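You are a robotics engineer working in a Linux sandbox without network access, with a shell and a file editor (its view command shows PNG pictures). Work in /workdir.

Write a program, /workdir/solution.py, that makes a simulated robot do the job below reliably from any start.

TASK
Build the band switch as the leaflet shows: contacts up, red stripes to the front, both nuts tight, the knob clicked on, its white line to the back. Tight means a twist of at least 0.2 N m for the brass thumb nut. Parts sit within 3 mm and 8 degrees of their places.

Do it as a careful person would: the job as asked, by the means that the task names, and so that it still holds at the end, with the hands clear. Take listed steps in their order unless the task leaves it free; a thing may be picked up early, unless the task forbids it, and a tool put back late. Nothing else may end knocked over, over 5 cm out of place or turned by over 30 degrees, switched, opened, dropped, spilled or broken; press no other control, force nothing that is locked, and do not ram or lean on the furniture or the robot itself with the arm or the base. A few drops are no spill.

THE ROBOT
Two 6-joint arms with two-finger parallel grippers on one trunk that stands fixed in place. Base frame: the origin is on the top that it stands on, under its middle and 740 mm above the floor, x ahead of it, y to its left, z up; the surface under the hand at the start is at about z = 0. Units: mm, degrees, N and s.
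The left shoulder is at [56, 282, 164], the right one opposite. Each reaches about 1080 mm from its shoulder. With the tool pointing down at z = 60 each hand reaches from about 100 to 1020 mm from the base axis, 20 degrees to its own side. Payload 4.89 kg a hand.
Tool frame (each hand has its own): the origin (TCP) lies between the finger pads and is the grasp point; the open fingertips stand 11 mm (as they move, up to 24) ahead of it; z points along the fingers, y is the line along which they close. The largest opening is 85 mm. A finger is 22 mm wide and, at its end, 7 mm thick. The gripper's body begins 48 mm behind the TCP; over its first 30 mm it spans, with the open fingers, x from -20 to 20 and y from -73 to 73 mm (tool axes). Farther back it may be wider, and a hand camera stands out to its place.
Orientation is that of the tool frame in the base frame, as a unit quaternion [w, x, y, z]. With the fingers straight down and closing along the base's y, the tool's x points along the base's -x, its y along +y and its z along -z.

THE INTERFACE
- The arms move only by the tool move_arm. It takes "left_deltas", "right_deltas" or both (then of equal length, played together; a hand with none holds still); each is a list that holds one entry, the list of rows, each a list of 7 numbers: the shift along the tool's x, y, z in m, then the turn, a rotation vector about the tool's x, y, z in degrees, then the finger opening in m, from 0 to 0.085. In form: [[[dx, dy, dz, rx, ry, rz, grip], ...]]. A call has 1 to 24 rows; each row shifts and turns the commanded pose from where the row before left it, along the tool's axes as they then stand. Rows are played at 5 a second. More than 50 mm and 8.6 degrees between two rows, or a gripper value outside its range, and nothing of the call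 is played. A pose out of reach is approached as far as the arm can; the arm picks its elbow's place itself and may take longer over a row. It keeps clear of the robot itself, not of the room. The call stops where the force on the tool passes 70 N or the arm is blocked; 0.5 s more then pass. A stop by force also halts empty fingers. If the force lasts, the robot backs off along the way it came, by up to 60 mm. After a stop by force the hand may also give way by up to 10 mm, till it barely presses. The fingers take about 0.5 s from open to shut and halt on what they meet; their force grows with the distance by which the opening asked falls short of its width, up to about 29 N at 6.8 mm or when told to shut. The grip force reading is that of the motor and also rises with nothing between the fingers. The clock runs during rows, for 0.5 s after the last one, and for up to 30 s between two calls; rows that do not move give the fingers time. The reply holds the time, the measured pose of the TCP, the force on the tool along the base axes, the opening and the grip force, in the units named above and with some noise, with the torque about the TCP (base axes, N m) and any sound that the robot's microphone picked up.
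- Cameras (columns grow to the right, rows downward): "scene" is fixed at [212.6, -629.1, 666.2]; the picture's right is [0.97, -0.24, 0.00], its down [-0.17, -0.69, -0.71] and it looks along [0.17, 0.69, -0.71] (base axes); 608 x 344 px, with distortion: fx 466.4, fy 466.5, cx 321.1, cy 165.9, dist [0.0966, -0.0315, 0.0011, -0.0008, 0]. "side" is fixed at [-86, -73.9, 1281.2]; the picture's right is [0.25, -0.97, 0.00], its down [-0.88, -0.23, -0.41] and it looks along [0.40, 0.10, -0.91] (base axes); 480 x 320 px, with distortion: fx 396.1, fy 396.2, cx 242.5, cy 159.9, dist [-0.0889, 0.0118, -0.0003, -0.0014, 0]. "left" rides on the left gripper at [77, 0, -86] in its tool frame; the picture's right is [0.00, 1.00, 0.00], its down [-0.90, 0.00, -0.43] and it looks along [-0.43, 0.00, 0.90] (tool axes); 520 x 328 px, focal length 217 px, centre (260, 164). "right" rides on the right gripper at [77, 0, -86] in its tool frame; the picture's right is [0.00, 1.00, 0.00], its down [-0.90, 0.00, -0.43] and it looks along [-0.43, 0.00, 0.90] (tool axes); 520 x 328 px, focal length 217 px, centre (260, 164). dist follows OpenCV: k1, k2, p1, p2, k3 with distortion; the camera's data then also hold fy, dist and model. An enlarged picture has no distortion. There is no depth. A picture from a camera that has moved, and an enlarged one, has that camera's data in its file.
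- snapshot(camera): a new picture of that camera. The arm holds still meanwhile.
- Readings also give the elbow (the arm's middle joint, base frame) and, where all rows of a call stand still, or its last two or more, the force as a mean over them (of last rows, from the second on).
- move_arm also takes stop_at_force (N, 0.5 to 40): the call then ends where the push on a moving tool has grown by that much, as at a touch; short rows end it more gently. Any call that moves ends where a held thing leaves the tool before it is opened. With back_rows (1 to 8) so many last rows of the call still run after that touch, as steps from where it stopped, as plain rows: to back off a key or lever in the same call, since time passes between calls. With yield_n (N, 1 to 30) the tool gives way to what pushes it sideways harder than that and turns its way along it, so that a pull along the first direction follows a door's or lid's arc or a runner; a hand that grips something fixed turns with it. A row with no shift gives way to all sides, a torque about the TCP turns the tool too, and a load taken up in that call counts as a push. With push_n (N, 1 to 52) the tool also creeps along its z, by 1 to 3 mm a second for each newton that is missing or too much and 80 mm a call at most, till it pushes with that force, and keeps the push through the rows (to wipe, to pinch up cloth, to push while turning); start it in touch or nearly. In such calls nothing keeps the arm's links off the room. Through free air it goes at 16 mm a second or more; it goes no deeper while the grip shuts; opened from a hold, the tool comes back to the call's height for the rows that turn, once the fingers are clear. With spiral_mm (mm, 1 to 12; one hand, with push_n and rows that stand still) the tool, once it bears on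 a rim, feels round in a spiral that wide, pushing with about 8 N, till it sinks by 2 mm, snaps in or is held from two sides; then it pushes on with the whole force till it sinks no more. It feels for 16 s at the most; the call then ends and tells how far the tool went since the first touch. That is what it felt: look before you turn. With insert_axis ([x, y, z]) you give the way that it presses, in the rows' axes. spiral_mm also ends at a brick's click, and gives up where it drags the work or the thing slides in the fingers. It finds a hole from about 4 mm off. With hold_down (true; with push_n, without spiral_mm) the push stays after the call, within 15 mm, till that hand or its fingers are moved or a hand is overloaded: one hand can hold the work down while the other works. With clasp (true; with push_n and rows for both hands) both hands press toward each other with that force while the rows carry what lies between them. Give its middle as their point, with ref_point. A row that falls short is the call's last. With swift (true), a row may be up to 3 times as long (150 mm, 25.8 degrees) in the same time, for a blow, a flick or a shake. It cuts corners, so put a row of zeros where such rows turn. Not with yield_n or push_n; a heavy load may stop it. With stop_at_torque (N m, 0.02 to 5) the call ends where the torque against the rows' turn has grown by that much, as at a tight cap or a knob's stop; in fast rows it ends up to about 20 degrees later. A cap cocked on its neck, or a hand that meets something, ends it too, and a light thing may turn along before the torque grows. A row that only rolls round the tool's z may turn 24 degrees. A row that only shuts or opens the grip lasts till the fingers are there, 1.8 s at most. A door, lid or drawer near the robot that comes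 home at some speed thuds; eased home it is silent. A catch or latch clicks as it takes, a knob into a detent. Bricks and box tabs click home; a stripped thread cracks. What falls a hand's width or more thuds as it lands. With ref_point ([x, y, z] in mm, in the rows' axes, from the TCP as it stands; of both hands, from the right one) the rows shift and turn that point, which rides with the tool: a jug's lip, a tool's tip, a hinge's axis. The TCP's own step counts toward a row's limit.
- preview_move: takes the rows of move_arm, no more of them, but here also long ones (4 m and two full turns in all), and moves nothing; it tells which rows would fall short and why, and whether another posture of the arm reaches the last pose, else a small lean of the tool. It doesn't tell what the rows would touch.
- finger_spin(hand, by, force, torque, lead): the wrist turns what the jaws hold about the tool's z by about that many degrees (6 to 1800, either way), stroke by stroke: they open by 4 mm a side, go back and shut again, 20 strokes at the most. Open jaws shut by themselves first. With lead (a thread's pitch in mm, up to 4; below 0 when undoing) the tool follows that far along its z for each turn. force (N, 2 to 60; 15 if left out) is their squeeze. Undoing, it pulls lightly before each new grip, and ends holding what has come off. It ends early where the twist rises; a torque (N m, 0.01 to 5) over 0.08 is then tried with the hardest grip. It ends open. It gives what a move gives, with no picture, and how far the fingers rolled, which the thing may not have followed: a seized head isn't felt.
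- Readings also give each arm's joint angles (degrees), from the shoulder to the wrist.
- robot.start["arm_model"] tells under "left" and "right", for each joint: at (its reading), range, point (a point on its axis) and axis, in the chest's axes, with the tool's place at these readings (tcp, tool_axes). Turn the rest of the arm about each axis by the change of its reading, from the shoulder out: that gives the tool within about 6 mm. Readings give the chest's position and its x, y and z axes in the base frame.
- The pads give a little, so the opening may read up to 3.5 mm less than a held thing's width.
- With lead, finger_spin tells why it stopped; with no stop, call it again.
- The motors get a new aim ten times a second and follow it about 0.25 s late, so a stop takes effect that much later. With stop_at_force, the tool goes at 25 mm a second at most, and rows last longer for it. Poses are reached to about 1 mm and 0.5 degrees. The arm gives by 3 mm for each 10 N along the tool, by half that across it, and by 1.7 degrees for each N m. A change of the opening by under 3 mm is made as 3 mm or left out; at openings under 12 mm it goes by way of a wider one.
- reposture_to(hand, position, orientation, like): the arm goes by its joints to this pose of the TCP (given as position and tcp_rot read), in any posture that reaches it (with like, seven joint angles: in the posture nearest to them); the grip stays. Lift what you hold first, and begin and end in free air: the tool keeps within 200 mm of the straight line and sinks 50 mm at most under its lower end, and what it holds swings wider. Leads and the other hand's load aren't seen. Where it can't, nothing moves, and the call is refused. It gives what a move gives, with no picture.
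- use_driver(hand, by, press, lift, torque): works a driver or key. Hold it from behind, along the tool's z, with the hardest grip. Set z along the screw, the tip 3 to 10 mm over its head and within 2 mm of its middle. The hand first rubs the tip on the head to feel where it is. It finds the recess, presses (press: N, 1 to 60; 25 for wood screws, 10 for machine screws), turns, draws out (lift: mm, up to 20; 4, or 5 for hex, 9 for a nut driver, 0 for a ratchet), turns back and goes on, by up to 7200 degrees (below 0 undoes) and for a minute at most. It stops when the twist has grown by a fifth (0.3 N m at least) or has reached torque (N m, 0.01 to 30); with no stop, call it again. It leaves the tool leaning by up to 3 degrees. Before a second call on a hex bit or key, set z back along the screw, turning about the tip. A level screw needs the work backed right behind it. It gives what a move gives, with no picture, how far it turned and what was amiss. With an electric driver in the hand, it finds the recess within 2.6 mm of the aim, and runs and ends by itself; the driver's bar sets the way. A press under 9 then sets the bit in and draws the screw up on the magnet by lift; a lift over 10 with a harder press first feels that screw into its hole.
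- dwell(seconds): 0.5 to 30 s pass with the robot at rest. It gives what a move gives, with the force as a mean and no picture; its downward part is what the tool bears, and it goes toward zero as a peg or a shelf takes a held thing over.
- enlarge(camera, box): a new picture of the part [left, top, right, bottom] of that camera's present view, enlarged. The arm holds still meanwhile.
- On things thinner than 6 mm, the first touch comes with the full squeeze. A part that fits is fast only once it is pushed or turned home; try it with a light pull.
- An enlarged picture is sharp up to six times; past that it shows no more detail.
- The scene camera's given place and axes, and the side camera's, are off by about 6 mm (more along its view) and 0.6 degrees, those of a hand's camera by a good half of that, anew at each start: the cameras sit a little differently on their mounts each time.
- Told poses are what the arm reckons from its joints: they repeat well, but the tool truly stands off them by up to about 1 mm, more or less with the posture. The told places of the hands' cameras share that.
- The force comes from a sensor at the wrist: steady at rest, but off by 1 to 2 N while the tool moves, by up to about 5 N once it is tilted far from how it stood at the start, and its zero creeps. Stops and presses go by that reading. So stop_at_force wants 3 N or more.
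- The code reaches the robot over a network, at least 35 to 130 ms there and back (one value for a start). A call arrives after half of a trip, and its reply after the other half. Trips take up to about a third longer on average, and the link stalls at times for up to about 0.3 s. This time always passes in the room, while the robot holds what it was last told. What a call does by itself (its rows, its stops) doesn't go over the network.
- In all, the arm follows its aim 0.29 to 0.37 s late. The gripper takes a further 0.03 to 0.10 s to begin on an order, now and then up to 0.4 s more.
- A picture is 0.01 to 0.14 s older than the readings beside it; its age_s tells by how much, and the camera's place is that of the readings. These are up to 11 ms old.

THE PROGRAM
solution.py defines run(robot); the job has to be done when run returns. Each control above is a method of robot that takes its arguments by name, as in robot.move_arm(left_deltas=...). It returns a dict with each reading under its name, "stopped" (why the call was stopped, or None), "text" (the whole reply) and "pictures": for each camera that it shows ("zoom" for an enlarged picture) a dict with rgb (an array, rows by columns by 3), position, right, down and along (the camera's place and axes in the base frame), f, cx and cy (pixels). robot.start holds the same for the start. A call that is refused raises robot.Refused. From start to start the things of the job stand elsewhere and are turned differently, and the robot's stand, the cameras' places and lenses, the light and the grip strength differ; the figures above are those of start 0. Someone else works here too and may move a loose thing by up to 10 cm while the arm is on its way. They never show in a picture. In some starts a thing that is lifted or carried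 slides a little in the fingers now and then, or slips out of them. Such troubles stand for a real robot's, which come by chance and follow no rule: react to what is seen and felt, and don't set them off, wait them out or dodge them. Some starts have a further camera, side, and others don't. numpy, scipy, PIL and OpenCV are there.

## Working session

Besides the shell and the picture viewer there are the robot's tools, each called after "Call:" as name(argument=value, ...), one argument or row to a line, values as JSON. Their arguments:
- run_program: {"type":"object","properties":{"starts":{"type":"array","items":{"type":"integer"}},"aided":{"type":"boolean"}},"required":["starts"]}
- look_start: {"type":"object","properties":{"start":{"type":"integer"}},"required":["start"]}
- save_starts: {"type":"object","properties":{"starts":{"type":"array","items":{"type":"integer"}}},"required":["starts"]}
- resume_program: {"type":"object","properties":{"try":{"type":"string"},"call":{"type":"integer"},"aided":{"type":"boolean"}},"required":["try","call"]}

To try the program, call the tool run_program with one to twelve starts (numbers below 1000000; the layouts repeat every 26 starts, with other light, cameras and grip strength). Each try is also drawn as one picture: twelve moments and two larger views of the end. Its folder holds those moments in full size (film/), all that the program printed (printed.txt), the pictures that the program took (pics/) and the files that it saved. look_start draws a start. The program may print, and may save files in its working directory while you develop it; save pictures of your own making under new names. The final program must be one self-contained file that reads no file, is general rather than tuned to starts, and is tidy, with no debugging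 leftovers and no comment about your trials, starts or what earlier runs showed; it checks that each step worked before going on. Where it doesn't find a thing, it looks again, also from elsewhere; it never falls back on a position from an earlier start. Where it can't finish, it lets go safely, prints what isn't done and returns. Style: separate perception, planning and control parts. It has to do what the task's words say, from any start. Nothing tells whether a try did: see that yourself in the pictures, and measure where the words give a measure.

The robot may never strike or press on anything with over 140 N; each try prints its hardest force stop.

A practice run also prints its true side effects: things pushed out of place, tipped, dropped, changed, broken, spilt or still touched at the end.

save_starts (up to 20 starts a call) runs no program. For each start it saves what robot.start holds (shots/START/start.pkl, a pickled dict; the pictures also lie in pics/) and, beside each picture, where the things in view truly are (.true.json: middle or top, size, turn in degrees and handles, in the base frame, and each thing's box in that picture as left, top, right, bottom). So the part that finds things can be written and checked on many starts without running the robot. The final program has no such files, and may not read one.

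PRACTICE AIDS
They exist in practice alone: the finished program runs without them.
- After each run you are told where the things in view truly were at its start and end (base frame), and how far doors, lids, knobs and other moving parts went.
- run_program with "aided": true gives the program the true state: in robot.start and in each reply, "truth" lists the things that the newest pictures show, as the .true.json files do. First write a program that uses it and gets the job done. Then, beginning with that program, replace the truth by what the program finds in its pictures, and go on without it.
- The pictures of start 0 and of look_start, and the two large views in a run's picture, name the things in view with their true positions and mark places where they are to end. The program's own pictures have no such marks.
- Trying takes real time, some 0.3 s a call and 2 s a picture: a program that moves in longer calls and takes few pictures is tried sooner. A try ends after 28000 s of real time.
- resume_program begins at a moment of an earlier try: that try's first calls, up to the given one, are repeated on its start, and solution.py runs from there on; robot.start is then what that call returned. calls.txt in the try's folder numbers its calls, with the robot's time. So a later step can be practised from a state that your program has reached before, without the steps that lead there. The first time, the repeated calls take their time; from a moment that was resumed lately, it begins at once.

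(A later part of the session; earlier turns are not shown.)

Call:
run_program(
  starts=[104,107,111,101,124,125],
  aided=true,
)

```text
start 104: the program ran to its end; ended at 1130 s after 554 calls; force stops 0; side effects: none; picture: runs/020_start104/film.png
truly, at the start (base frame, mm): white wafer middle [337.0, 236.0, 21.0], turned -72.0 degrees; brown wafer middle [253.0, 209.0, 21.0], turned -72.0 degrees; blue dial plate middle [421.0, 262.0, 20.0], turned -72.0 degrees; long white spacer middle [428.0, -124.0, 18.0], turned -74.0 degrees; short brass spacer middle [441.0, -172.0, 15.0], turned -74.0 degrees; long white spacer middle [454.0, -220.0, 18.0], turned -74.0 degrees; long white spacer middle [375.0, -139.0, 18.0], turned -74.0 degrees; short brass spacer middle [388.0, -187.0, 15.0], turned -74.0 degrees; long white spacer middle [401.0, -235.0, 18.0], turned -74.0 degrees; brass thumb nut middle [408.0, -52.0, 7.0], turned -73.0 degrees; brass thumb nut middle [220.0, -93.0, 7.0], turned -88.0 degrees; pointer knob middle [222.0, -163.0, 11.0], turned -104.0 degrees; peg board middle [414.0, -180.0, 9.0], turned -74.0 degrees; leaflet middle [634.0, 50.0, 133.0], turned -90.0 degrees; wafer rest middle [337.0, 236.0, 9.0], turned -72.0 degrees; switch frame middle [300.0, 50.0, 55.0], turned -90.0 degrees
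truly, at the end (base frame, mm): white wafer middle [300.0, 50.0, 30.0], turned -91.0 degrees; brown wafer middle [300.0, 50.0, 55.0], turned -90.0 degrees; blue dial plate middle [301.0, 50.0, 79.0], turned -91.0 degrees; long white spacer middle [300.0, 10.0, 68.0], turned -67.0 degrees; short brass spacer middle [300.0, 10.0, 21.0], turned -68.0 degrees; long white spacer middle [300.0, 10.0, 43.0], turned -69.0 degrees; long white spacer middle [300.0, 90.0, 43.0], turned -69.0 degrees; short brass spacer middle [301.0, 90.0, 21.0], turned -70.0 degrees; long white spacer middle [301.0, 90.0, 68.0], turned -67.0 degrees; brass thumb nut middle [300.0, 10.0, 87.0], turned -119.0 degrees; brass thumb nut middle [300.0, 90.0, 87.0], turned 163.0 degrees; pointer knob middle [300.0, 50.0, 98.0], turned -91.0 degrees; peg board middle [415.0, -179.0, 9.0], turned -74.0 degrees
Looking again: the thumb nut on the left rod does not go on.
The band switch is built.

start 107: the program ran to its end; ended at 1047 s after 469 calls; force stops 0; side effects: none; picture: runs/020_start107/film.png
truly, at the start (base frame, mm): white wafer middle [260.0, 225.0, 21.0], turned -109.0 degrees; brown wafer middle [177.0, 254.0, 21.0], turned -109.0 degrees; blue dial plate middle [344.0, 196.0, 20.0], turned -109.0 degrees; long white spacer middle [437.0, -88.0, 18.0], turned -88.0 degrees; short brass spacer middle [438.0, -138.0, 15.0], turned -88.0 degrees; long white spacer middle [440.0, -188.0, 18.0], turned -88.0 degrees; long white spacer middle [382.0, -90.0, 18.0], turned -88.0 degrees; short brass spacer middle [383.0, -140.0, 15.0], turned -88.0 degrees; long white spacer middle [385.0, -190.0, 18.0], turned -88.0 degrees; brass thumb nut middle [205.0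, -6.0, 7.0], turned -54.0 degrees; brass thumb nut middle [252.0, -154.0, 7.0], turned -105.0 degrees; pointer knob middle [319.0, -244.0, 11.0], turned -111.0 degrees; leaflet middle [623.0, 3.0, 133.0], turned -90.0 degrees; peg board middle [411.0, -139.0, 9.0], turned -88.0 degrees; switch part carton middle [670.0, 520.0, 35.0], turned -85.0 degrees; wafer rest middle [260.0, 225.0, 9.0], turned -109.0 degrees
truly, at the end (base frame, mm): white wafer middle [299.0, 51.0, 30.0], turned -91.0 degrees; brown wafer middle [300.0, 50.0, 55.0], turned -91.0 degrees; blue dial plate middle [301.0, 50.0, 79.0], turned -91.0 degrees; long white spacer middle [299.0, 10.0, 43.0], turned -94.0 degrees; short brass spacer middle [300.0, 90.0, 21.0], turned -88.0 degrees; long white spacer middle [300.0, 90.0, 43.0], turned -89.0 degrees; long white spacer middle [301.0, 90.0, 68.0], turned -70.0 degrees; short brass spacer middle [300.0, 11.0, 21.0], turned -88.0 degrees; long white spacer middle [299.0, 10.0, 68.0], turned -88.0 degrees; brass thumb nut middle [300.0, 10.0, 87.0], turned -110.0 degrees; brass thumb nut middle [300.0, 90.0, 87.0], turned -171.0 degrees; pointer knob middle [300.0, 50.0, 98.0], turned -91.0 degrees; peg board middle [410.0, -139.0, 9.0], turned -88.0 degrees
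The band switch is built.

start 111: the program ran to its end; ended at 484 s after 365 calls; force stops 0; side effects: none; picture: runs/020_start111/film.png
truly, at the start (base frame, mm): white wafer middle [251.0, 261.0, 21.0], turned -104.0 degrees; brown wafer middle [166.0, 283.0, 21.0], turned -104.0 degrees; blue dial plate middle [337.0, 239.0, 20.0], turned -104.0 degrees; long white spacer middle [423.0, -114.0, 18.0], turned -91.0 degrees; short brass spacer middle [422.0, -164.0, 15.0], turned -91.0 degrees; long white spacer middle [421.0, -214.0, 18.0], turned -91.0 degrees; long white spacer middle [368.0, -113.0, 18.0], turned -91.0 degrees; short brass spacer middle [367.0, -163.0, 15.0], turned -91.0 degrees; long white spacer middle [367.0, -213.0, 18.0], turned -91.0 degrees; brass thumb nut middle [203.0, -24.0, 7.0], turned -118.0 degrees; brass thumb nut middle [265.0, -106.0, 7.0], turned -120.0 degrees; pointer knob middle [284.0, -169.0, 11.0], turned -98.0 degrees; leaflet middle [624.0, 52.0, 133.0], turned -90.0 degrees; peg board middle [395.0, -163.0, 9.0], turned -91.0 degrees; switch part carton middle [670.0, 520.0, 35.0], turned -85.0 degrees; switch frame middle [300.0, 50.0, 55.0], turned -90.0 degrees
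truly, at the end (base frame, mm): white wafer middle [301.0, 49.0, 30.0], turned -90.0 degrees; brown wafer middle [301.0, 49.0, 55.0], turned -90.0 degrees; blue dial plate middle [337.0, 239.0, 20.0], turned -104.0 degrees; long white spacer middle [422.0, -214.0, 18.0], turned -91.0 degrees; long white spacer middle [300.0, 10.0, 43.0], turned -91.0 degrees; short brass spacer middle [301.0, 9.0, 21.0], turned -90.0 degrees; long white spacer middle [301.0, 9.0, 87.0], turned -90.0 degrees; brass thumb nut middle [203.0, -24.0, 7.0], turned -118.0 degrees; brass thumb nut middle [265.0, -106.0, 7.0], turned -120.0 degrees; pointer knob middle [284.0, -169.0, 11.0], turned -98.0 degrees; peg board middle [395.0, -163.0, 9.0], turned -91.0 degrees
Stopped: the long white spacer on the right rod does not sit right. Not done: long white spacer on the right rod, long white spacer on the left rod, dial plate, thumb nut on the right rod, thumb nut on the left rod, knob.

start 101: the program ran to its end; ended at 1021 s after 454 calls; force stops 0; side effects: none; picture: runs/020_start101/film.png
truly, at the start (base frame, mm): white wafer middle [274.0, 248.0, 21.0], turned -68.0 degrees; brown wafer middle [192.0, 216.0, 21.0], turned -68.0 degrees; blue dial plate middle [356.0, 281.0, 20.0], turned -68.0 degrees; long white spacer middle [430.0, -138.0, 18.0], turned -72.0 degrees; short brass spacer middle [446.0, -185.0, 15.0], turned -72.0 degrees; long white spacer middle [461.0, -232.0, 18.0], turned -72.0 degrees; long white spacer middle [378.0, -155.0, 18.0], turned -72.0 degrees; short brass spacer middle [393.0, -202.0, 15.0], turned -72.0 degrees; long white spacer middle [409.0, -250.0, 18.0], turned -72.0 degrees; brass thumb nut middle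 [218.0, 36.0, 7.0], turned -79.0 degrees; brass thumb nut middle [210.0, -36.0, 7.0], turned -57.0 degrees; pointer knob middle [232.0, -154.0, 11.0], turned -97.0 degrees; leaflet middle [626.0, 40.0, 133.0], turned -90.0 degrees; peg board middle [419.0, -194.0, 9.0], turned -72.0 degrees; wafer rest middle [274.0, 248.0, 9.0], turned -68.0 degrees; switch frame middle [300.0, 50.0, 55.0], turned -90.0 degrees
truly, at the end (base frame, mm): white wafer middle [300.0, 50.0, 30.0], turned -90.0 degrees; brown wafer middle [301.0, 50.0, 55.0], turned -91.0 degrees; blue dial plate middle [300.0, 51.0, 79.0], turned -91.0 degrees; long white spacer middle [301.0, 90.0, 43.0], turned -70.0 degrees; short brass spacer middle [300.0, 10.0, 21.0], turned -71.0 degrees; long white spacer middle [300.0, 10.0, 43.0], turned -70.0 degrees; long white spacer middle [300.0, 11.0, 68.0], turned -70.0 degrees; short brass spacer middle [301.0, 90.0, 21.0], turned -71.0 degrees; long white spacer middle [301.0, 90.0, 68.0], turned -69.0 degrees; brass thumb nut middle [300.0, 90.0, 87.0], turned 140.0 degrees; brass thumb nut middle [300.0, 10.0, 87.0], turned -117.0 degrees; pointer knob middle [300.0, 50.0, 98.0], turned -90.0 degrees; peg board middle [420.0, -194.0, 9.0], turned -72.0 degrees
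The band switch is built.

start 124: the program ran to its end; ended at 1036 s after 462 calls; force stops 0; side effects: none; picture: runs/020_start124/film.png
truly, at the start (base frame, mm): white wafer middle [301.0, 287.0, 21.0], turned -60.0 degrees; brown wafer middle [225.0, 243.0, 21.0], turned -60.0 degrees; blue dial plate middle [377.0, 331.0, 20.0], turned -60.0 degrees; long white spacer middle [440.0, -115.0, 18.0], turned -70.0 degrees; short brass spacer middle [457.0, -162.0, 15.0], turned -70.0 degrees; long white spacer middle [474.0, -209.0, 18.0], turned -70.0 degrees; long white spacer middle [389.0, -134.0, 18.0], turned -70.0 degrees; short brass spacer middle [406.0, -181.0, 15.0], turned -70.0 degrees; long white spacer middle [422.0, -228.0, 18.0], turned -70.0 degrees; brass thumb nut middle [423.0, 42.0, 7.0], turned -92.0 degrees; brass thumb nut middle [312.0, -137.0, 7.0], turned -80.0 degrees; pointer knob middle [251.0, -131.0, 11.0], turned -97.0 degrees; leaflet middle [629.0, 52.0, 133.0], turned -90.0 degrees; peg board middle [431.0, -172.0, 9.0], turned -70.0 degrees; switch part carton middle [670.0, 520.0, 35.0], turned -85.0 degrees; wafer rest middle [301.0, 287.0, 9.0], turned -60.0 degrees
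truly, at the end (base frame, mm): white wafer middle [300.0, 50.0, 30.0], turned -90.0 degrees; brown wafer middle [300.0, 50.0, 55.0], turned -90.0 degrees; blue dial plate middle [300.0, 51.0, 79.0], turned -91.0 degrees; long white spacer middle [301.0, 90.0, 43.0], turned -70.0 degrees; short brass spacer middle [299.0, 10.0, 21.0], turned -69.0 degrees; long white spacer middle [300.0, 10.0, 43.0], turned -70.0 degrees; long white spacer middle [300.0, 11.0, 68.0], turned -70.0 degrees; short brass spacer middle [300.0, 90.0, 21.0], turned -67.0 degrees; long white spacer middle [300.0, 90.0, 68.0], turned -71.0 degrees; brass thumb nut middle [300.0, 10.0, 87.0], turned -138.0 degrees; brass thumb nut middle [300.0, 90.0, 87.0], turned -139.0 degrees; pointer knob middle [300.0, 50.0, 98.0], turned -91.0 degrees; peg board middle [431.0, -171.0, 9.0], turned -70.0 degrees
The band switch is built.

start 125: the program ran to its end; ended at 1018 s after 466 calls; force stops 0; side effects: none; picture: runs/020_start125/film.png
truly, at the start (base frame, mm): white wafer middle [366.0, 256.0, 21.0], turned -112.0 degrees; brown wafer middle [284.0, 289.0, 21.0], turned -112.0 degrees; blue dial plate middle [448.0, 224.0, 20.0], turned -112.0 degrees; long white spacer middle [462.0, -81.0, 18.0], turned -98.0 degrees; short brass spacer middle [455.0, -131.0, 15.0], turned -98.0 degrees; long white spacer middle [448.0, -180.0, 18.0], turned -98.0 degrees; long white spacer middle [408.0, -74.0, 18.0], turned -98.0 degrees; short brass spacer middle [401.0, -123.0, 15.0], turned -98.0 degrees; long white spacer middle [394.0, -173.0, 18.0], turned -98.0 degrees; brass thumb nut middle [251.0, -121.0, 7.0], turned -108.0 degrees; brass thumb nut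 middle [300.0, -103.0, 7.0], turned -82.0 degrees; pointer knob middle [194.0, -223.0, 11.0], turned -56.0 degrees; switch part carton middle [670.0, 520.0, 35.0], turned -85.0 degrees; peg board middle [428.0, -127.0, 9.0], turned -98.0 degrees; leaflet middle [625.0, 52.0, 133.0], turned -89.0 degrees; wafer rest middle [366.0, 256.0, 9.0], turned -112.0 degrees
truly, at the end (base frame, mm): white wafer middle [300.0, 50.0, 30.0], turned -91.0 degrees; brown wafer middle [300.0, 50.0, 55.0], turned -90.0 degrees; blue dial plate middle [299.0, 51.0, 79.0], turned -90.0 degrees; long white spacer middle [300.0, 90.0, 43.0], turned -100.0 degrees; short brass spacer middle [300.0, 90.0, 21.0], turned -99.0 degrees; long white spacer middle [299.0, 11.0, 43.0], turned -102.0 degrees; long white spacer middle [300.0, 91.0, 68.0], turned -100.0 degrees; short brass spacer middle [299.0, 11.0, 21.0], turned -101.0 degrees; long white spacer middle [299.0, 11.0, 68.0], turned -100.0 degrees; brass thumb nut middle [300.0, 90.0, 87.0], turned -25.0 degrees; brass thumb nut middle [300.0, 10.0, 87.0], turned 167.0 degrees; pointer knob middle [300.0, 50.0, 98.0], turned -91.0 degrees; peg board middle [428.0, -127.0, 9.0], turned -98.0 degrees
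The band switch is built.
```

```bash
cd /workdir; ls; ls runs | tail -20; wc -l src/*.py; cat build.sh
```

```text
build.sh
dev
pics
runs
shots
solution.py
src
start0
tab.py
018_start110
018_start111
019_start112
019_start113
019_start114
019_start115
019_start116
019_start117
019_start118
019_start119
019_start120
019_start121
019_start122
019_start123
020_start101
020_start104
020_start107
020_start111
020_start124
020_start125
  209 src/a_geometry.py
  374 src/b_perception.py
  185 src/c_planning.py
  408 src/d_control.py
 1176 total
#!/bin/bash
# usage: build.sh [extra files...]
cd /workdir; cat src/[a-z]_*.py "$@" > solution.py; python -c "import ast;ast.parse(open('solution.py').read())"; wc -l solution.py
```

```bash
cd /workdir; cat src/a_geometry.py src/b_perception.py
```

```text
"""Builds the band switch: spacers, wafers, dial plate, thumb nuts and knob, in the leaflet's order.

Units are mm, degrees and N, in the robot's base frame. The file has four parts: the parts' shapes,
perception (edge models fitted to hand camera pictures), planning (grasps and views) and control.
"""
from dataclasses import dataclass, field
from itertools import islice

import cv2
import numpy as np
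from scipy.optimize import least_squares
from scipy.spatial.transform import Rotation

# ======================================================================================== shapes

UP = np.array([0., 0., 1.])
TOOL_DOWN = np.diag([-1., 1., -1.])


def vec(*values):
    return np.array(values, float)


def euler(yaw=0., pitch=0., roll=0.):
    return Rotation.from_euler('ZYX', [yaw, pitch, roll], degrees=True).as_matrix()


def spin(rotvec):
    return Rotation.from_rotvec(rotvec, degrees=True).as_matrix()


def wrap(angle):
    return (angle + 180.) % 360. - 180.


def norm(v, axis=None):
    return np.linalg.norm(v, axis=axis)


@dataclass
class Pose:
    p: np.ndarray
    R: np.ndarray = field(default_factory=lambda: np.eye(3))

    def __matmul__(self, other):
        return Pose(self.at(other.p), self.R @ other.R)

    def at(self, points):
        return np.asarray(points, float) @ self.R.T + self.p

    def inverse(self):
        return Pose(-self.R.T @ self.p, self.R.T)

    def shifted(self, by):
        return Pose(self.p + by, self.R)

    @property
    def yaw(self):
        return np.degrees(np.arctan2(self.R[1, 0], self.R[0, 0]))

    @property
    def tilt(self):
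        return np.degrees(np.arccos(np.clip(self.R[2, 2], -1, 1)))


def arc(x, y, z, radius, count, start=0., end=360.):
    """Edge samples, each a row of point and tangent."""
    a = np.radians(start + (end - start) * (np.arange(count) + .5) / count)
    return np.c_[x + radius * np.cos(a), y + radius * np.sin(a), z + 0 * a, -np.sin(a), np.cos(a), 0 * a]


def line(a, b, count):
    a, b = vec(*a), vec(*b)
    t = (np.arange(count)[:, None] + .5) / count
    return np.c_[a + t * (b - a), np.tile((b - a) / norm(b - a), (count, 1))]


def box(x, y, z, half_x, half_y, pitch, corner=2.):
    sides = []
    for s in (-1, 1):
        reach_x, reach_y = half_x - corner, half_y - corner
        sides.append(line((x + s * half_x, y - reach_y, z), (x + s * half_x, y + reach_y, z), int(2 * half_y / pitch)))
        sides.append(line((x - reach_x, y + s * half_y, z), (x + reach_x, y + s * half_y, z), int(2 * half_x / pitch)))
    return np.vstack(sides)


@dataclass(eq=False)
class Kind:
    """A kind of part. Its origin is the middle of its underside; x points to the switch's back.

    face: the edges of its top. supports: the heights that it may rest at. boss: the height of a
    narrower foot. period: the turn after which it looks the same, 0 if it is round. upright: for a
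    part that has fallen on its side, its kind when it stands.
    """
    name: str
    width: float
    length: float
    height: float
    face: np.ndarray
    supports: tuple = (0.,)
    bore: float = 0.
    boss: float = 0.
    period: float = 0.
    upright: 'Kind' = None

    @property
    def flat(self):
        return self.height < self.width / 5

    def edges(self, eye):
        """The edges that an eye at this point of the part's own frame sees."""
        if self.flat:
            return self.face
        if self.upright:
            fall = Pose(vec(0, -self.length / 2, self.width / 2), euler(0, 0, -90))
            edges = self.upright.edges(fall.inverse().at(eye))
            return np.c_[fall.at(edges[:, :3]), edges[:, 3:] @ fall.R.T]
        radius, off_axis = self.width / 2, norm(eye[:2])
        near, far = (self.height, 0.) if eye[2] > self.height / 2 else (0., self.height)
        end_on = not 0 < eye[2] < self.height
        found = [self.face if near else arc(0, 0, near, radius, 48)] if end_on else []
        for z in ([far] if end_on else [near, far]):
            rim = arc(0, 0, max(z, self.boss), radius, 48)
            found.append(rim[rim[:, :2] @ eye[:2] > radius * (radius + 3)])
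        if end_on and self.bore:
            rim = arc(0, 0, far, self.bore, 32)
            through = rim[:, :2] + (eye[:2] - rim[:, :2]) * (near - far) / (eye[2] - far)
            found.append(rim[norm(through, 1) < self.bore - .3])
        if off_axis > 4 * radius:
            for s in (-1, 1):
                a = np.arctan2(eye[1], eye[0]) + s * np.arccos(radius / off_axis)
                x, y = radius * np.cos(a), radius * np.sin(a)
                found.append(line((x, y, self.boss), (x, y, self.height), 12))
        return np.vstack(found)


ROD_Y, ROD_TOP, SHAFT_TOP = 40., 90., 103.


def holes(z, middle):
    return [arc(0, 0, z, middle, 14)] + [arc(0, s * ROD_Y, z, 3., 14) for s in (-1, 1)]


def wafer_face():
    z, slope = 5., np.arcsin(18 / ROD_Y)
    c, s, a = np.cos(slope), np.sin(slope), np.degrees(slope)
    flanks = [line((i * 28 * c, j * 28 * s, z), (i * 10 * c, j * (ROD_Y + 10 * s), z), 12)
              for i in (-1, 1) for j in (-1, 1)]
    ends = [arc(0, ROD_Y, z, 10, 10, a, 180 - a), arc(0, -ROD_Y, z, 10, 10, a - 180, -a)]
    waist = [arc(0, 0, z, 28, 6, -a, a), arc(0, 0, z, 28, 6, 180 - a, 180 + a)]
    return np.vstack(flanks + ends + waist + holes(z, 3.5))


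def tube_face(radius, bore, z):
    return np.vstack([arc(0, 0, z, radius, 48), arc(0, 0, z, bore, 32)])


def knob_face():
    return np.vstack([arc(0, 0, 22, 14.7, 60)] + [line((1, y, 22), (13, y, 22), 10) for y in (-1.2, 1.2)])


def dial_face():
    return np.vstack([box(0, 0, 3, 28, 53, 3, corner=5)] + holes(3, 3.5))


def on_its_side(kind):
    outline = box(0, 0, kind.width / 2, kind.width / 2, kind.height / 2, 1, corner=.5)
    return Kind('fallen ' + kind.name, kind.width, kind.height, kind.width, outline, kind.supports, period=180,
                upright=kind)


MAT, PEG_BOARD, WAFER_REST = 0., 8., 18.
BRASS_SPACER = Kind('short brass spacer', 14, 14, 14, tube_face(7, 3, 14), (PEG_BOARD, MAT), bore=3)
LONG_SPACER = Kind('long white spacer', 14, 14, 20, tube_face(7, 3, 20), (PEG_BOARD, MAT), bore=3)
WHITE_WAFER = Kind('white wafer', 56, 100, 5, wafer_face(), (WAFER_REST, MAT), period=180)
BROWN_WAFER = Kind('brown wafer', 56, 100, 5, wafer_face(), (WAFER_REST, MAT), period=180)
DIAL = Kind('dial plate', 56, 106, 3, dial_face(), (WAFER_REST, MAT), period=360)
NUT = Kind('thumb nut', 25.1, 25.1, 13, tube_face(12.55, 2.8, 13), bore=2.8, boss=4)
KNOB = Kind('knob', 29.4, 29.4, 22, knob_face(), period=360)
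FALLEN = {kind: on_its_side(kind) for kind in (BRASS_SPACER, LONG_SPACER)}
BASE_PLATE = np.vstack([box(0, 0, 14, 28.5, 51.5, 4), box(-22, 0, 14, 4, 18, 3, corner=1)])
FRAME = Kind('switch frame', 90, 140, 14, np.vstack([box(0, 0, 12, 45, 70, 6), BASE_PLATE]), period=360)
POST_TIPS = np.vstack([arc(0, -ROD_Y, ROD_TOP, 1.5, 16), arc(0, ROD_Y, ROD_TOP, 1.5, 16), arc(0, 0, SHAFT_TOP, 1.8, 16)])


@dataclass
class Step:
    """A part's place on the frame. Heights are of its underside: seat when done, rest before it is fastened."""
    kind: Kind
    y: float
    seat: float
    rest: float = None

    def __post_init__(self):
        self.rest = self.rest or self.seat
        self.post_top = ROD_TOP if self.y else SHAFT_TOP

    def __str__(self):
        return self.kind.name + (' on the %s rod' % ('left' if self.y > 0 else 'right') if self.y else '')


def on_both_rods(kind, *heights):
    return [Step(kind, y, *heights) for y in (-ROD_Y, ROD_Y)]


LEAFLET = [*on_both_rods(BRASS_SPACER, 14), Step(WHITE_WAFER, 0, 28), *on_both_rods(LONG_SPACER, 33),
           Step(BROWN_WAFER, 0, 53), *on_both_rods(LONG_SPACER, 58), Step(DIAL, 0, 78),
           *on_both_rods(NUT, 81, 85.6), Step(KNOB, 0, 87, 88.6)]

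# ==================================================================================== perception

CAMERA_MOUNT = Pose(vec(77, 0, -86), np.array([[0, -.9026, -.4305], [1, 0, 0], [0, -.4305, .9026]]))


class View:
    """A hand camera picture with the tool's pose; the mount is the camera's pose on the tool."""

    def __init__(self, picture, tcp, mount, mat=None):
        told = Rotation.from_matrix(np.stack([picture[k] for k in ('right', 'down', 'along')], 1)).as_matrix()
        self.tool = Pose(tcp, told @ CAMERA_MOUNT.R.T)
        self.camera = self.tool @ mount
        self.rgb, self.f, self.centre = picture['rgb'], picture['f'], vec(picture['cx'], picture['cy'])
        self.tones = cv2.GaussianBlur(self.rgb.astype(np.float32) + 4, (0, 0), .8)
        thin = self.tones[::8, ::8].reshape(-1, 3)
        self.mat = np.median(np.log(thin[:, ::2] / thin[:, 1:2]), 0) if mat is None else mat

    def project(self, points):
        d = (points - self.camera.p) @ self.camera.R
        return d[..., :2] / np.maximum(d[..., 2:], 1.) * self.f + self.centre

    def shows(self, pixels, margin=3):
        return np.all((pixels > margin) & (pixels < vec(*self.rgb.shape[1::-1]) - margin), -1)

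    def scale(self, point):
        """Pixels for each mm at this point."""
        return self.f / max((point - self.camera.p) @ self.camera.R[:, 2], 1.)

    def sample(self, pixels):
        q = (pixels - .5).astype(np.float32)
        return cv2.remap(self.tones, q[..., 0], q[..., 1], cv2.INTER_LINEAR, borderMode=cv2.BORDER_REPLICATE)

    def colours(self, points):
        return self.sample(self.project(points)[None])[0]


def stitch(tiles):
    """Joins enlarged pictures from one camera pose into one picture."""
    f = tiles[0]['f']
    spans = [(-vec(t['cx'], t['cy']) * f / t['f'], vec(*t['rgb'].shape[1::-1]) * f / t['f']) for t in tiles]
    low = np.min([corner for corner, _ in spans], 0)
    size = tuple(int(n) for n in np.max([corner + extent for corner, extent in spans], 0) - low)
    rgb = np.zeros((size[1], size[0], 3), np.uint8)
    for tile, (corner, _) in zip(tiles, spans):
        k = f / tile['f']
        shift = corner - low + (k - 1) / 2
        cv2.warpAffine(tile['rgb'], np.array([[k, 0, shift[0]], [0, k, shift[1]]]), size, rgb,
                       cv2.INTER_LINEAR, cv2.BORDER_TRANSPARENT)
    return dict(tiles[0], rgb=rgb, cx=-low[0], cy=-low[1])


def edge_field(view, grid, step):
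    """Edge direction (as a doubled angle) and strength on a level grid of points."""
    pixels = view.project(grid)
    blur = max(.7, .8 / (step * view.scale(grid.mean((0, 1)))))
    tones = cv2.GaussianBlur(np.sqrt(view.sample(pixels)), (0, 0), blur)
    gx, gy = (cv2.Sobel(tones, cv2.CV_32F, *d) / 8 for d in ((1, 0), (0, 1)))
    along, across, power = (gx * gx - gy * gy).sum(2), 2 * (gx * gy).sum(2), (gx * gx + gy * gy).sum(2)
    seen = view.shows(pixels)
    return np.dstack([along, across]) * (seen / (power + .03))[..., None].astype(np.float32), seen


def search(views, edges, middle, half, step, yaws=(0,), least=.4, most=8, apart=12.):
    """Level poses about middle (x, y, z of the part's origin) at which the edges match the views best."""
    reach = int(norm(edges[:, :2], 1).max() / step) + 2
    xs, ys = (c + step * np.arange(-n, n + 1) for c, n in zip(middle, (np.ones(2) * half / step).astype(int) + reach))
    grid = np.stack([*np.meshgrid(xs, ys), np.full((len(ys), len(xs)), middle[2] + np.median(edges[:, 2]))], -1)
    fields, seen = zip(*(edge_field(view, grid, step) for view in views))
    mean = (np.sum(fields, 0) / np.maximum(np.sum(seen, 0), 1)[..., None]).astype(np.float32)
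    best, best_yaw = None, None
    for yaw in yaws:
        points, tangents = edges[:, :3] @ euler(yaw).T, edges[:, 3:] @ euler(yaw).T
        doubled = 2 * np.arctan2(tangents[:, 1], tangents[:, 0])
        template = np.zeros((2 * reach + 1, 2 * reach + 1, 2), np.float32)
        cells = np.round(points[:, :2] / step).astype(int) + reach
        np.add.at(template, (cells[:, 1], cells[:, 0]), -np.c_[np.cos(doubled), np.sin(doubled)] / len(edges))
        score = cv2.matchTemplate(mean, template, cv2.TM_CCORR)
        if best is None:
            best, best_yaw = score, np.full(score.shape, float(yaw))
        best_yaw[score > best] = yaw
        best = np.maximum(best, score)
    found = []
    while len(found) < most and best.max() > least:
        i, j = np.unravel_index(best.argmax(), best.shape)
        found.append(Pose(vec(xs[j + reach], ys[i + reach], middle[2]), euler(best_yaw[i, j])))
        cv2.circle(best, (int(j), int(i)), int(apart / step), -1., -1)
    return found


def match_edges(view, pose, edges, reach):
    """For each model edge the nearest strong picture edge within reach (mm): points, pixels, normals, gaps."""
    points = pose.at(edges[:, :3])
    pixels = view.project(points)
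    tangent = view.project(points + .05 * edges[:, 3:] @ pose.R.T) - pixels
    tangent /= norm(tangent, 1)[:, None] + 1e-9
    normal = tangent[:, ::-1] * (1, -1)
    span = max(reach * view.scale(points.mean(0)), 1.5)
    steps = np.arange(-np.ceil(2 * span) - 3, np.ceil(2 * span) + 4) / 2
    across = pixels[:, None] + steps[:, None] * normal[:, None]
    profile = np.mean([view.sample(across + k * tangent[:, None]) for k in (-1.5, 0, 1.5)], 0)
    slope = norm((profile[:, 4:] - profile[:, :-4]) / np.sqrt(profile.mean(1, keepdims=True)), 2) / 4
    steps = steps[2:-2]
    peak = (slope[:, 1:-1] >= slope[:, :-2]) & (slope[:, 1:-1] >= slope[:, 2:])
    i = np.argmax(peak * np.sqrt(slope[:, 1:-1]) * np.exp(-.7 * (steps[1:-1] / span) ** 2), 1) + 1
    a, b, c = (slope[np.arange(len(i)), i + k] for k in (-1, 0, 1))
    gap = steps[i] + .5 * np.clip(.5 * (a - c) / np.minimum(a - 2 * b + c, -1e-6), -1, 1)
    shown = view.shows(pixels)
    good = shown & (b >= a) & (b >= c) & (b > .15)
    return Matches(edges[good, :3], (pixels + gap[:, None] * normal)[good], normal[good], gap[good], shown.sum())


@dataclass
class Matches:
    points: np.ndarray
    pixels: np.ndarray
    normals: np.ndarray
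    gaps: np.ndarray
    shown: int

    def misfit(self, view, pose):
        return ((view.project(pose.at(self.points)) - self.pixels) * self.normals).sum(1)


def agreement(views, pose, edges_for):
    """The share of a model's edges that the pictures bear out."""
    hits = shown = total = 0
    for view in views:
        edges = edges_for(pose.inverse().at(view.camera.p))
        matches = match_edges(view, pose, edges, .8)
        hits += (abs(matches.gaps) < max(1., .3 * view.scale(pose.p))).sum()
        shown, total = shown + matches.shown, max(total, len(edges))
    return hits / max(shown, .7 * total)


def fit(views, pose, edges_for, freedom, reaches, axes=np.eye(3), pivot=vec(0, 0, 0)):
    """Refines a pose. Freedom: the likely shifts along, and turns about, the given axes (0 for none)."""
    freedom = vec(*freedom)
    free, centre = freedom > 0, pose.at(pivot)

    def moved(x):
        change = np.zeros(6)
        change[free] = x * freedom[free]
        turn = spin(axes @ change[3:])
        return Pose(centre + axes @ change[:3] + turn @ (pose.p - centre), turn @ pose.R)

    x = np.zeros(free.sum())
    for reach in reaches:
        now = moved(x)
        matched = [(view, match_edges(view, now, edges_for(now.inverse().at(view.camera.p)), reach)) for view in views]

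        def residuals(x):
            trial = moved(x)
            gaps = np.concatenate([m.misfit(view, trial) / view.scale(centre) for view, m in matched]) / (reach / 4)
            return np.r_[np.sign(gaps) * np.sqrt(np.log1p(gaps ** 2)), x]

        x = least_squares(residuals, x, diff_step=1e-3, max_nfev=15).x
    return moved(x)


def calibrate(views, frame):
    """The camera's mount and the frame's pose from views of the frame from several sides."""
    matched = []
    for view in views:
        found = search([view], FRAME.face, frame.p, 25, 1., frame.yaw + np.arange(-6, 7, 2), least=.25, most=1)
        if found:
            pose = fit([view], found[0], FRAME.edges, (5, 5, 10, 1, 1, 3), (4, 2, 1))
            matched.append((view, match_edges(view, pose, FRAME.face, 1.)))
    if len(matched) < 3:
        return None

    def unpack(x):
        return CAMERA_MOUNT @ Pose(x[:3], spin(x[3:6])), Pose(frame.p * (1, 1, 0) + x[6:9], euler(frame.yaw + x[9]))

    def residuals(x):
        mount, pose = unpack(x)
        for view, _ in matched:
            view.camera = view.tool @ mount
        priors = x * (.03, .03, .03, .3, .3, .3, 0, 0, .5, 0)
        return np.concatenate([m.misfit(view, pose) for view, m in matched] + [priors])

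    x = least_squares(residuals, np.zeros(10), loss='soft_l1').x
    edges = np.vstack([FRAME.face, POST_TIPS])
    for reach in (1.5, .8, .8):
        residuals(x)
        matched = [(view, match_edges(view, unpack(x)[1], edges, reach)) for view, _ in matched]
        x = least_squares(residuals, x, loss='cauchy', f_scale=.5).x
    residuals(x)
    mount, pose = unpack(x)
    return (mount, pose) if agreement([view for view, _ in matched], pose, FRAME.edges) > .6 else None


def tints(view, points):
    """The colours at these points against the mat's: logs of red and of blue over green."""
    colours = view.colours(points)
    return np.log(colours[:, ::2] / colours[:, 1:2]) - view.mat


def tint(view, points):
    return np.median(tints(view, points), 0)


def on_mat(view, points):
    return tint(view, points)[0] < .22


def is_bare(view, point, radius):
    """Whether the view shows nothing but the mat within this radius of point."""
    points = point + np.vstack([arc(0, 0, 0, r, int(r))[:, :3] for r in np.arange(4, radius, 6)])
    return view.shows(view.project(points)).all() and abs(tints(view, points)).max() < .2


def face_forward(view, pose, z):
    """The pose turned so that the red stripe lies on its -x side, and how red that stripe is."""
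    redness = [tint(view, pose.at(line((x, -14, z), (x, 14, z), 9)[:, :3]))[0] for x in (-22.5, 22.5)]
    return (pose if redness[0] > redness[1] else pose @ Pose(np.zeros(3), euler(180))), abs(redness[0] - redness[1])


def find_frame(views, middle, half):
    for pose in search(views, FRAME.face, vec(*middle, 0), half, 2., np.arange(-90, 90, 4), least=.3, most=3, apart=40):
        for view in views:
            seen = fit([view], pose, FRAME.edges, (5, 5, 8, 0, 0, 3), (5, 3, 2))
            seen, redness = face_forward(view, seen, FRAME.height)
            if agreement([view], seen, FRAME.edges) > .6 and redness > .25:
                return Pose(seen.p * (1, 1, 0), seen.R)
    return None


def track_frame(view, frame, covered):
    """The frame's pose again, as it has a little play in its holder; None if it is not there."""
    edges = POST_TIPS if covered else np.vstack([BASE_PLATE, POST_TIPS])
    frame = fit([view], frame, lambda eye: edges, (.5, .5, 0, 0, 0, .3), (1.2, .8, .6))
    return frame if max(agreement([view], frame, lambda eye: e) for e in (edges, POST_TIPS)) > .3 else None


@dataclass(eq=False)
class Part:
    kind: Kind
    pose: Pose
    quality: float = 0.

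    def covers(self, point, margin=0.):
        local = abs(self.pose.inverse().at(point))
        return local[0] < self.kind.width / 2 + margin and local[1] < self.kind.length / 2 + margin


def top_tint(view, kind, pose):
    if kind.flat:
        patches = [arc(0, y, kind.height, 6, 10)[:, :3] for y in (-36, 36)]
    elif kind.upright:
        patches = [arc(0, 0, kind.height - 1, 4, 16)[:, :3]]
    else:
        patches = [arc(0, 0, kind.height, (kind.width / 2 + kind.bore) / 2, 16)[:, :3]]
    return tint(view, pose.at(np.vstack(patches)))


def has_colour(view, kind, pose):
    """Whether the part's top has the colours of its kind, and not the mat's."""
    if kind is KNOB:
        left, mark, right = (view.colours(pose.at(line((2, y, 22), (12, y, 22), 8)[:, :3])).mean(1) for y in (-3, 0, 3))
        return np.median(mark / np.maximum(left, right)) > 1.15
    red, blue = top_tint(view, kind, pose)
    return blue - red > .25 if kind is DIAL else red > .08


def tell_wafers_apart(views, wafers):
    """The wafers differ only in colour, and glare pales the brown one, so two are judged against each other."""
    brownness = [np.mean([top_tint(view, part.kind, part.pose) @ (2, -1) for view in views
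                          if view.shows(view.project(part.pose.p))]) for part in wafers]
    limit = np.mean(brownness) if len(wafers) == 2 else .47
    for part, value in zip(wafers, brownness):
        part.kind = BROWN_WAFER if value > limit else WHITE_WAFER


def locate(views, kind, pose, coarse=1.):
    """Fits a part that lies level at about this pose; None if it doesn't look like its kind.

    Each view is fitted alone; a wrong height shows as a parallax between them and lowers the quality.
    """
    views = [view for view in views if view.shows(view.project(pose.p + kind.height * UP))]
    freedom = (2, 2, 0, 0, 0, 5 * bool(kind.period))
    fits = [(view, fit([view], pose, kind.edges, freedom, (2 * coarse, coarse, .6))) for view in views]
    if 2 * sum(has_colour(view, kind, seen) for view, seen in fits) < max(len(fits), 1):
        return None
    baseline = views[0].camera.p - views[-1].camera.p
    parallax = abs((fits[0][1].p - fits[-1][1].p) @ baseline) / (norm(baseline) + 1)
    quality = np.mean([agreement([view], seen, kind.edges) for view, seen in fits]) - parallax / 8
    pose = Pose(np.mean([seen.p for _, seen in fits], 0), fits[0][1].R)
    if kind is DIAL:
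        pose = max((face_forward(view, pose, kind.height) for view in views), key=lambda turned: turned[1])[0]
    if not kind.flat and on_mat(views[0], pose.at(arc(0, 0, 0, kind.width, 24)[:, :3])) != (pose.p[2] < PEG_BOARD / 2):
        quality -= .15
    return Part(kind, pose, quality)


def find_parts(views, kinds, middle, half, frame):
    """The loose parts of these kinds that the views show about middle."""
    found = []
    for kind in (kind for kind in kinds if kind is not WHITE_WAFER):
        step = 1.5 if kind.flat else .7
        yaws = np.arange(0, 180, 3) if kind.flat else np.arange(0, kind.period or 1, 12)
        for support in kind.supports:
            for pose in search(views, kind.face, vec(*middle, support), half, step, yaws, least=.33, most=14,
                               apart=kind.width * .8):
                part = locate(views, kind, pose, step * 1.3)
                if part and part.quality > .5:
                    found.append(part)
    kept = [Part(FRAME, frame)]
    for part in sorted(found, key=lambda part: (not part.kind.flat, -part.quality)):
        if not any(other.covers(part.pose.p, 3) for other in kept):
            kept.append(part)
    if WHITE_WAFER in kinds:
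        tell_wafers_apart(views, [part for part in kept if part.kind is BROWN_WAFER])
    return kept[1:]


def look_closely(view, part):
    """The part's exact pose from a close view; None if it is no longer there."""
    kind = part.kind
    yaws = part.pose.yaw + np.arange(-6, 7, 2) if kind.period else (0,)
    for pose in search([view], kind.face, part.pose.p, 6, .7 if kind.flat else .35, yaws, least=.25, most=1):
        seen = locate([view], kind, pose)
        if seen and seen.quality > .45:
            depth = fit([view], seen.pose, kind.edges, (2, 2, 6, 0, 0, 0), (1., .6)).p[2] - seen.pose.p[2]
            return seen if abs(depth) < 3.5 else None
    return None


def held_pose(view, kind, grip):
    """The held part's pose on the tool, as it may have slid in the fingers, and how well it matches."""
    expected, top = view.tool @ grip, kind.height * UP
    yaws = expected.yaw + np.arange(-12, 13, 2) if kind.period else (0,)
    starts = [expected]
    for pose in search([view], kind.face, expected.at(top) - top, 12, .7 if kind.flat else .3, yaws, .2, 1):
        turned = euler(pose.yaw - expected.yaw if kind.period else 0) @ expected.R
        starts.append(Pose(pose.at(top) - turned @ top, turned))

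    def face(eye):
        return kind.face

    def refined(pose, rise):
        freedom = (4, 4, rise, 6 * kind.flat, 2 * kind.flat, 6 * bool(kind.period))
        return fit([view], pose, face, freedom, (2, 1, .6), pose.R, top)

    pose = max((refined(start, 4) for start in starts), key=lambda pose: agreement([view], pose, face))
    rise = pose.p[2] - expected.p[2]
    if not kind.flat and abs(rise) < 2:
        sight = pose.at(top) - view.camera.p
        pose = refined(pose.shifted(-rise * sight / sight[2]), 0)
    return view.tool.inverse() @ pose, agreement([view], pose, face)


def sits_at(view, frame, step, height):
    """Whether the step's part is on its post at this height, level and turned the right way."""
    kind = step.kind

    def outline(eye):
        edges = kind.edges(eye)
        return edges if kind is KNOB else edges[norm(edges[:, :2], 1) > 4]

    freedom = (.5, .5, 1.5, 1.5 * kind.flat, 1.5 * kind.flat, 4 * (kind is KNOB))
    poses = [fit([view], frame @ Pose(vec(0, step.y, height + rise)), outline, freedom, (1.5, 1., .6))
             for rise in (0, 4, 8, 12)]
    pose = max(poses, key=lambda pose: agreement([view], pose, outline))
    if kind is DIAL:
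        pose = face_forward(view, pose, kind.height)[0]
    local = frame.inverse() @ pose
    return (agreement([view], pose, outline) > .55 and abs(local.p[2] - height) < 2.5 and local.tilt < 6
            and abs(local.yaw) < 7 and (kind is not KNOB or has_colour(view, kind, pose)))


def angle_between(a, b):
    return np.degrees(Rotation.from_matrix(a.R.T @ b.R).magnitude())
```

```bash
cd /workdir; cat src/c_planning.py
```

```text
# ====================================================================================== planning

LEAN = 35.
CARRY_HEIGHT = 116.
TRAVEL_HEIGHT = 160.
LOWEST_PLATE = 44.
PARKS = {'left': (500., 330., 450.), 'right': (400., -320., 330.)}
SURVEYS = [('right', (340, -150)), ('left', (315, 260)), ('left', (320, 60)), ('right', (250, -40)),
           ('left', (240, 160)), ('right', (400, -330)), ('left', (400, 430))]
SURVEY_AREA = (215, 260)


@dataclass
class Aim:
    """A pose of the tool as a place and yaw, lean and roll. The yaw is not wrapped, as the wrist isn't."""
    p: np.ndarray
    angles: np.ndarray

    @classmethod
    def of(cls, pose, near_yaw):
        angles = Rotation.from_matrix(pose.R @ TOOL_DOWN).as_euler('ZYX', degrees=True)
        angles[0] = near_yaw + wrap(angles[0] - near_yaw)
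        return cls(pose.p, angles)

    @property
    def pose(self):
        return Pose(self.p, euler(*self.angles) @ TOOL_DOWN)

    def raised(self, by):
        return Aim(self.p + by * UP, self.angles)

    def at_least(self, height):
        return self.raised(max(0., height - self.p[2]))


def rows_through(aims, opening, step, turn):
    """Rows for move_arm that lead from the first aim through the others."""
    rows, last = [], aims[0].pose
    for a, b in zip(aims, aims[1:]):
        count = int(np.ceil(max(norm(b.p - a.p) / step, abs(b.angles - a.angles).sum() / turn, 1e-3)))
        for t in np.arange(1, count + 1) / count:
            pose = Aim(a.p + t * (b.p - a.p), a.angles + t * (b.angles - a.angles)).pose
            change, last = last.inverse() @ pose, pose
            rows.append([*change.p / 1000, *Rotation.from_matrix(change.R).as_rotvec(degrees=True), opening / 1000])
    return [[float(v) for v in row] for row in rows]


def route(start, goal, height):
    """Up, across and down again."""
    return [start.at_least(height), goal.at_least(height), goal]


def viewpoint(target, distance, yaw, lean):
    """The tool's aim that shows target from this distance, clear of the fingers."""
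    aim = Aim(np.zeros(3), vec(yaw, lean, 0))
    camera = aim.pose @ CAMERA_MOUNT
    return Aim(target - camera.at(distance * vec(0, -.2, .98)), aim.angles)


def survey_aims(middle):
    return [Aim(vec(middle[0] + 60, middle[1] + y, 350), vec(0, 12, 0)) for y in (-70, 70)]


def calibration_aims(frame):
    return [viewpoint(frame.p + 45 * UP, distance, yaw, lean)
            for yaw, lean, distance in ((0, -18, 220), (90, 22, 230), (0, 15, 200), (-90, 22, 230))]


def checking_aims(target, yaw):
    return [viewpoint(target, 170, yaw + turn, lean).at_least(TRAVEL_HEIGHT)
            for turn, lean in ((0, LEAN), (-30, 25), (30, 25), (0, 12))]


def release_height(step):
    """How low the hand can bring the part. A plate slides the rest of the way, as the gripper would meet a rod."""
    return max(step.rest, LOWEST_PLATE * step.kind.flat)


def fingertip(opening):
    """How far the fingertips stand ahead of the TCP."""
    return float(np.interp(opening, [0, 14, 28, 56, 85], [23.9, 24.3, 23.7, 19.6, 11]))


def grip_for(kind, side_yaw, lean, room_below):
    """The part's pose on the tool, with the fingers as deep as the room below its underside lets them."""
    s, c = np.sin(np.radians(lean)), np.cos(np.radians(lean))
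    tool = Aim(np.zeros(3), vec(side_yaw, lean, 0)).pose
    tip = euler(side_yaw) @ vec((-4 if kind.upright else -9) * s, 0, 1.5 - room_below + 11 * abs(s))
    return Pose(tip - tool.R[:, 2] * fingertip(kind.width), tool.R).inverse()


def hand_points(opening):
    """Points all over the fingers, the gripper's body and the camera, in the tool's frame."""
    half, tip = opening / 2, fingertip(opening)
    blocks = [((-11, half, tip - 20), (11, half + 8, tip)), ((-12, half, tip - 40), (12, half + 16, tip - 20)),
              ((-20, half, -48), (20, half + 30, tip - 40)), ((-20, 0, -78), (20, max(half + 30, 55), -48)),
              ((-45, 0, -200), (45, 50, -78)), ((45, 0, -105), (100, 30, -70))]
    points = np.vstack([np.stack(np.meshgrid(*(np.linspace(a, b, int((b - a) / 9) + 2) for a, b in zip(low, high))), -1)
                        .reshape(-1, 3) for low, high in blocks])
    return np.vstack([points, points * (1, -1, 1)])


def obstacles(frame, parts):
    """Boxes, each as a pose and its half extents: the frame, the leaflet's slope behind it, the parts."""
    boxes = [(frame, vec(45, 70, 14)), (frame, vec(12, 92, 10)), (frame, vec(28, 53, SHAFT_TOP + 6)),
             (frame @ Pose(vec(325, 0, 133), euler(0, -53)), vec(170, 240, 8))]
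    return boxes + [(part.pose, vec(part.kind.width / 2, part.kind.length / 2, part.kind.height)) for part in parts]


def clearance(points, boxes):
    return min(norm(np.maximum(abs(pose.inverse().at(points)) - half, 0), 1).min() for pose, half in boxes)


@dataclass
class Plan:
    """How one hand takes a part and sets it in: its grip and the tool's yaw at both ends."""
    side: str
    grip: Pose
    opening: float
    take_yaw: float
    place_yaw: float
    lean: float
    cost: float = 0.

    def take(self, part):
        pose = part.pose
        if not part.kind.period:
            pose = Pose(pose.p, euler(self.take_yaw - self.place_yaw))
        elif part.kind.period == 180 and abs(wrap(Aim.of(pose @ self.grip.inverse(), 0).angles[0] - self.take_yaw)) > 90:
            pose = pose @ Pose(np.zeros(3), euler(180))
        return Aim.of(pose @ self.grip.inverse(), self.take_yaw)

    def place(self, frame, step, height):
        return Aim.of(frame @ Pose(vec(0, step.y, height)) @ self.grip.inverse(), self.place_yaw)


def grasps(part, step):
    """The grips for a part, each with the tool's lean and its yaws where it takes and places the part."""
    kind = part.kind
    on_rails = kind.flat and part.pose.p[2] > WAFER_REST / 2
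    for place_yaw in ([90 * np.sign(step.y)] if step.y else [-90, 90]):
        if kind.period:
            yaws = [part.pose.yaw + place_yaw + kind.period * k for k in range(-3, 4)]
        else:
            yaws = np.arange(-180, 226, 15)
        for lean in ((45, LEAN, 0) if kind.upright else (LEAN, 20, 0)):
            grip = grip_for(kind, place_yaw, lean, 9 * on_rails)
            yield from ((grip, lean, yaw, place_yaw) for yaw in yaws if -181 < yaw < 226)


def plans_for(part, step, frame, others, failed):
    """Ways to take this part, with their costs. The tool leans so that its camera looks down the part's hole.

    failed: poses of the tool at which the fingers did not get hold.
    """
    kind, boxes = part.kind, obstacles(frame, others)
    opening = kind.width + (10 if kind.upright else 16)
    points = np.vstack([hand_points(opening), hand_points(kind.width)])
    plans = []
    for grip, lean, yaw, place_yaw in grasps(part, step):
        tool = Plan('', grip, opening, yaw, place_yaw, lean).take(part).pose
        room = min(clearance(tool.shifted(z * UP).at(points), boxes) for z in (0, 30))
        if room < 2:
            continue
        cost = abs(yaw - place_yaw) / 90 + max(0., 10 - room) / 2 + 2 * (1 - part.quality)
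        cost += 15 - lean / 8 if kind.upright else (LEAN - lean) / 8
        cost += max(0., (tool.at((0, 0, -200))[0] - 520) / 30)
        cost += sum(max(0., 8 - angle_between(tool, old) / 6) for old in failed if norm(tool.p - old.p) < 25)
        for side, sign in (('left', 1), ('right', -1)):
            across = max(0., -sign * (part.pose.p[1] - frame.p[1] - 50) / 30) + (place_yaw * sign > 0) / 2
            plans.append(Plan(side, grip, opening, yaw, place_yaw, lean, cost + across))
    return plans


def set_down_aims(views, near, lean, frame, parts):
    """Aims from which the tool can lower a small part onto the bare mat, the nearest first."""
    boxes, points = obstacles(frame, parts), hand_points(40)
    spots = [vec(x, y, 0) + frame.p * (1, 1, 0) for x in range(-60, 141, 20) for y in range(-360, 361, 20)]
    for spot in sorted(spots, key=lambda spot: norm(spot[:2] - near)):
        if clearance(spot[None], boxes) > 45 and all(is_bare(view, spot, 36) for view in views):
            for yaw in (90, -90):
                aim = Aim(spot + 26 * UP, vec(yaw, lean, 0))
                if clearance(aim.pose.at(points), boxes) > 12:
                    yield aim.raised(25)
```

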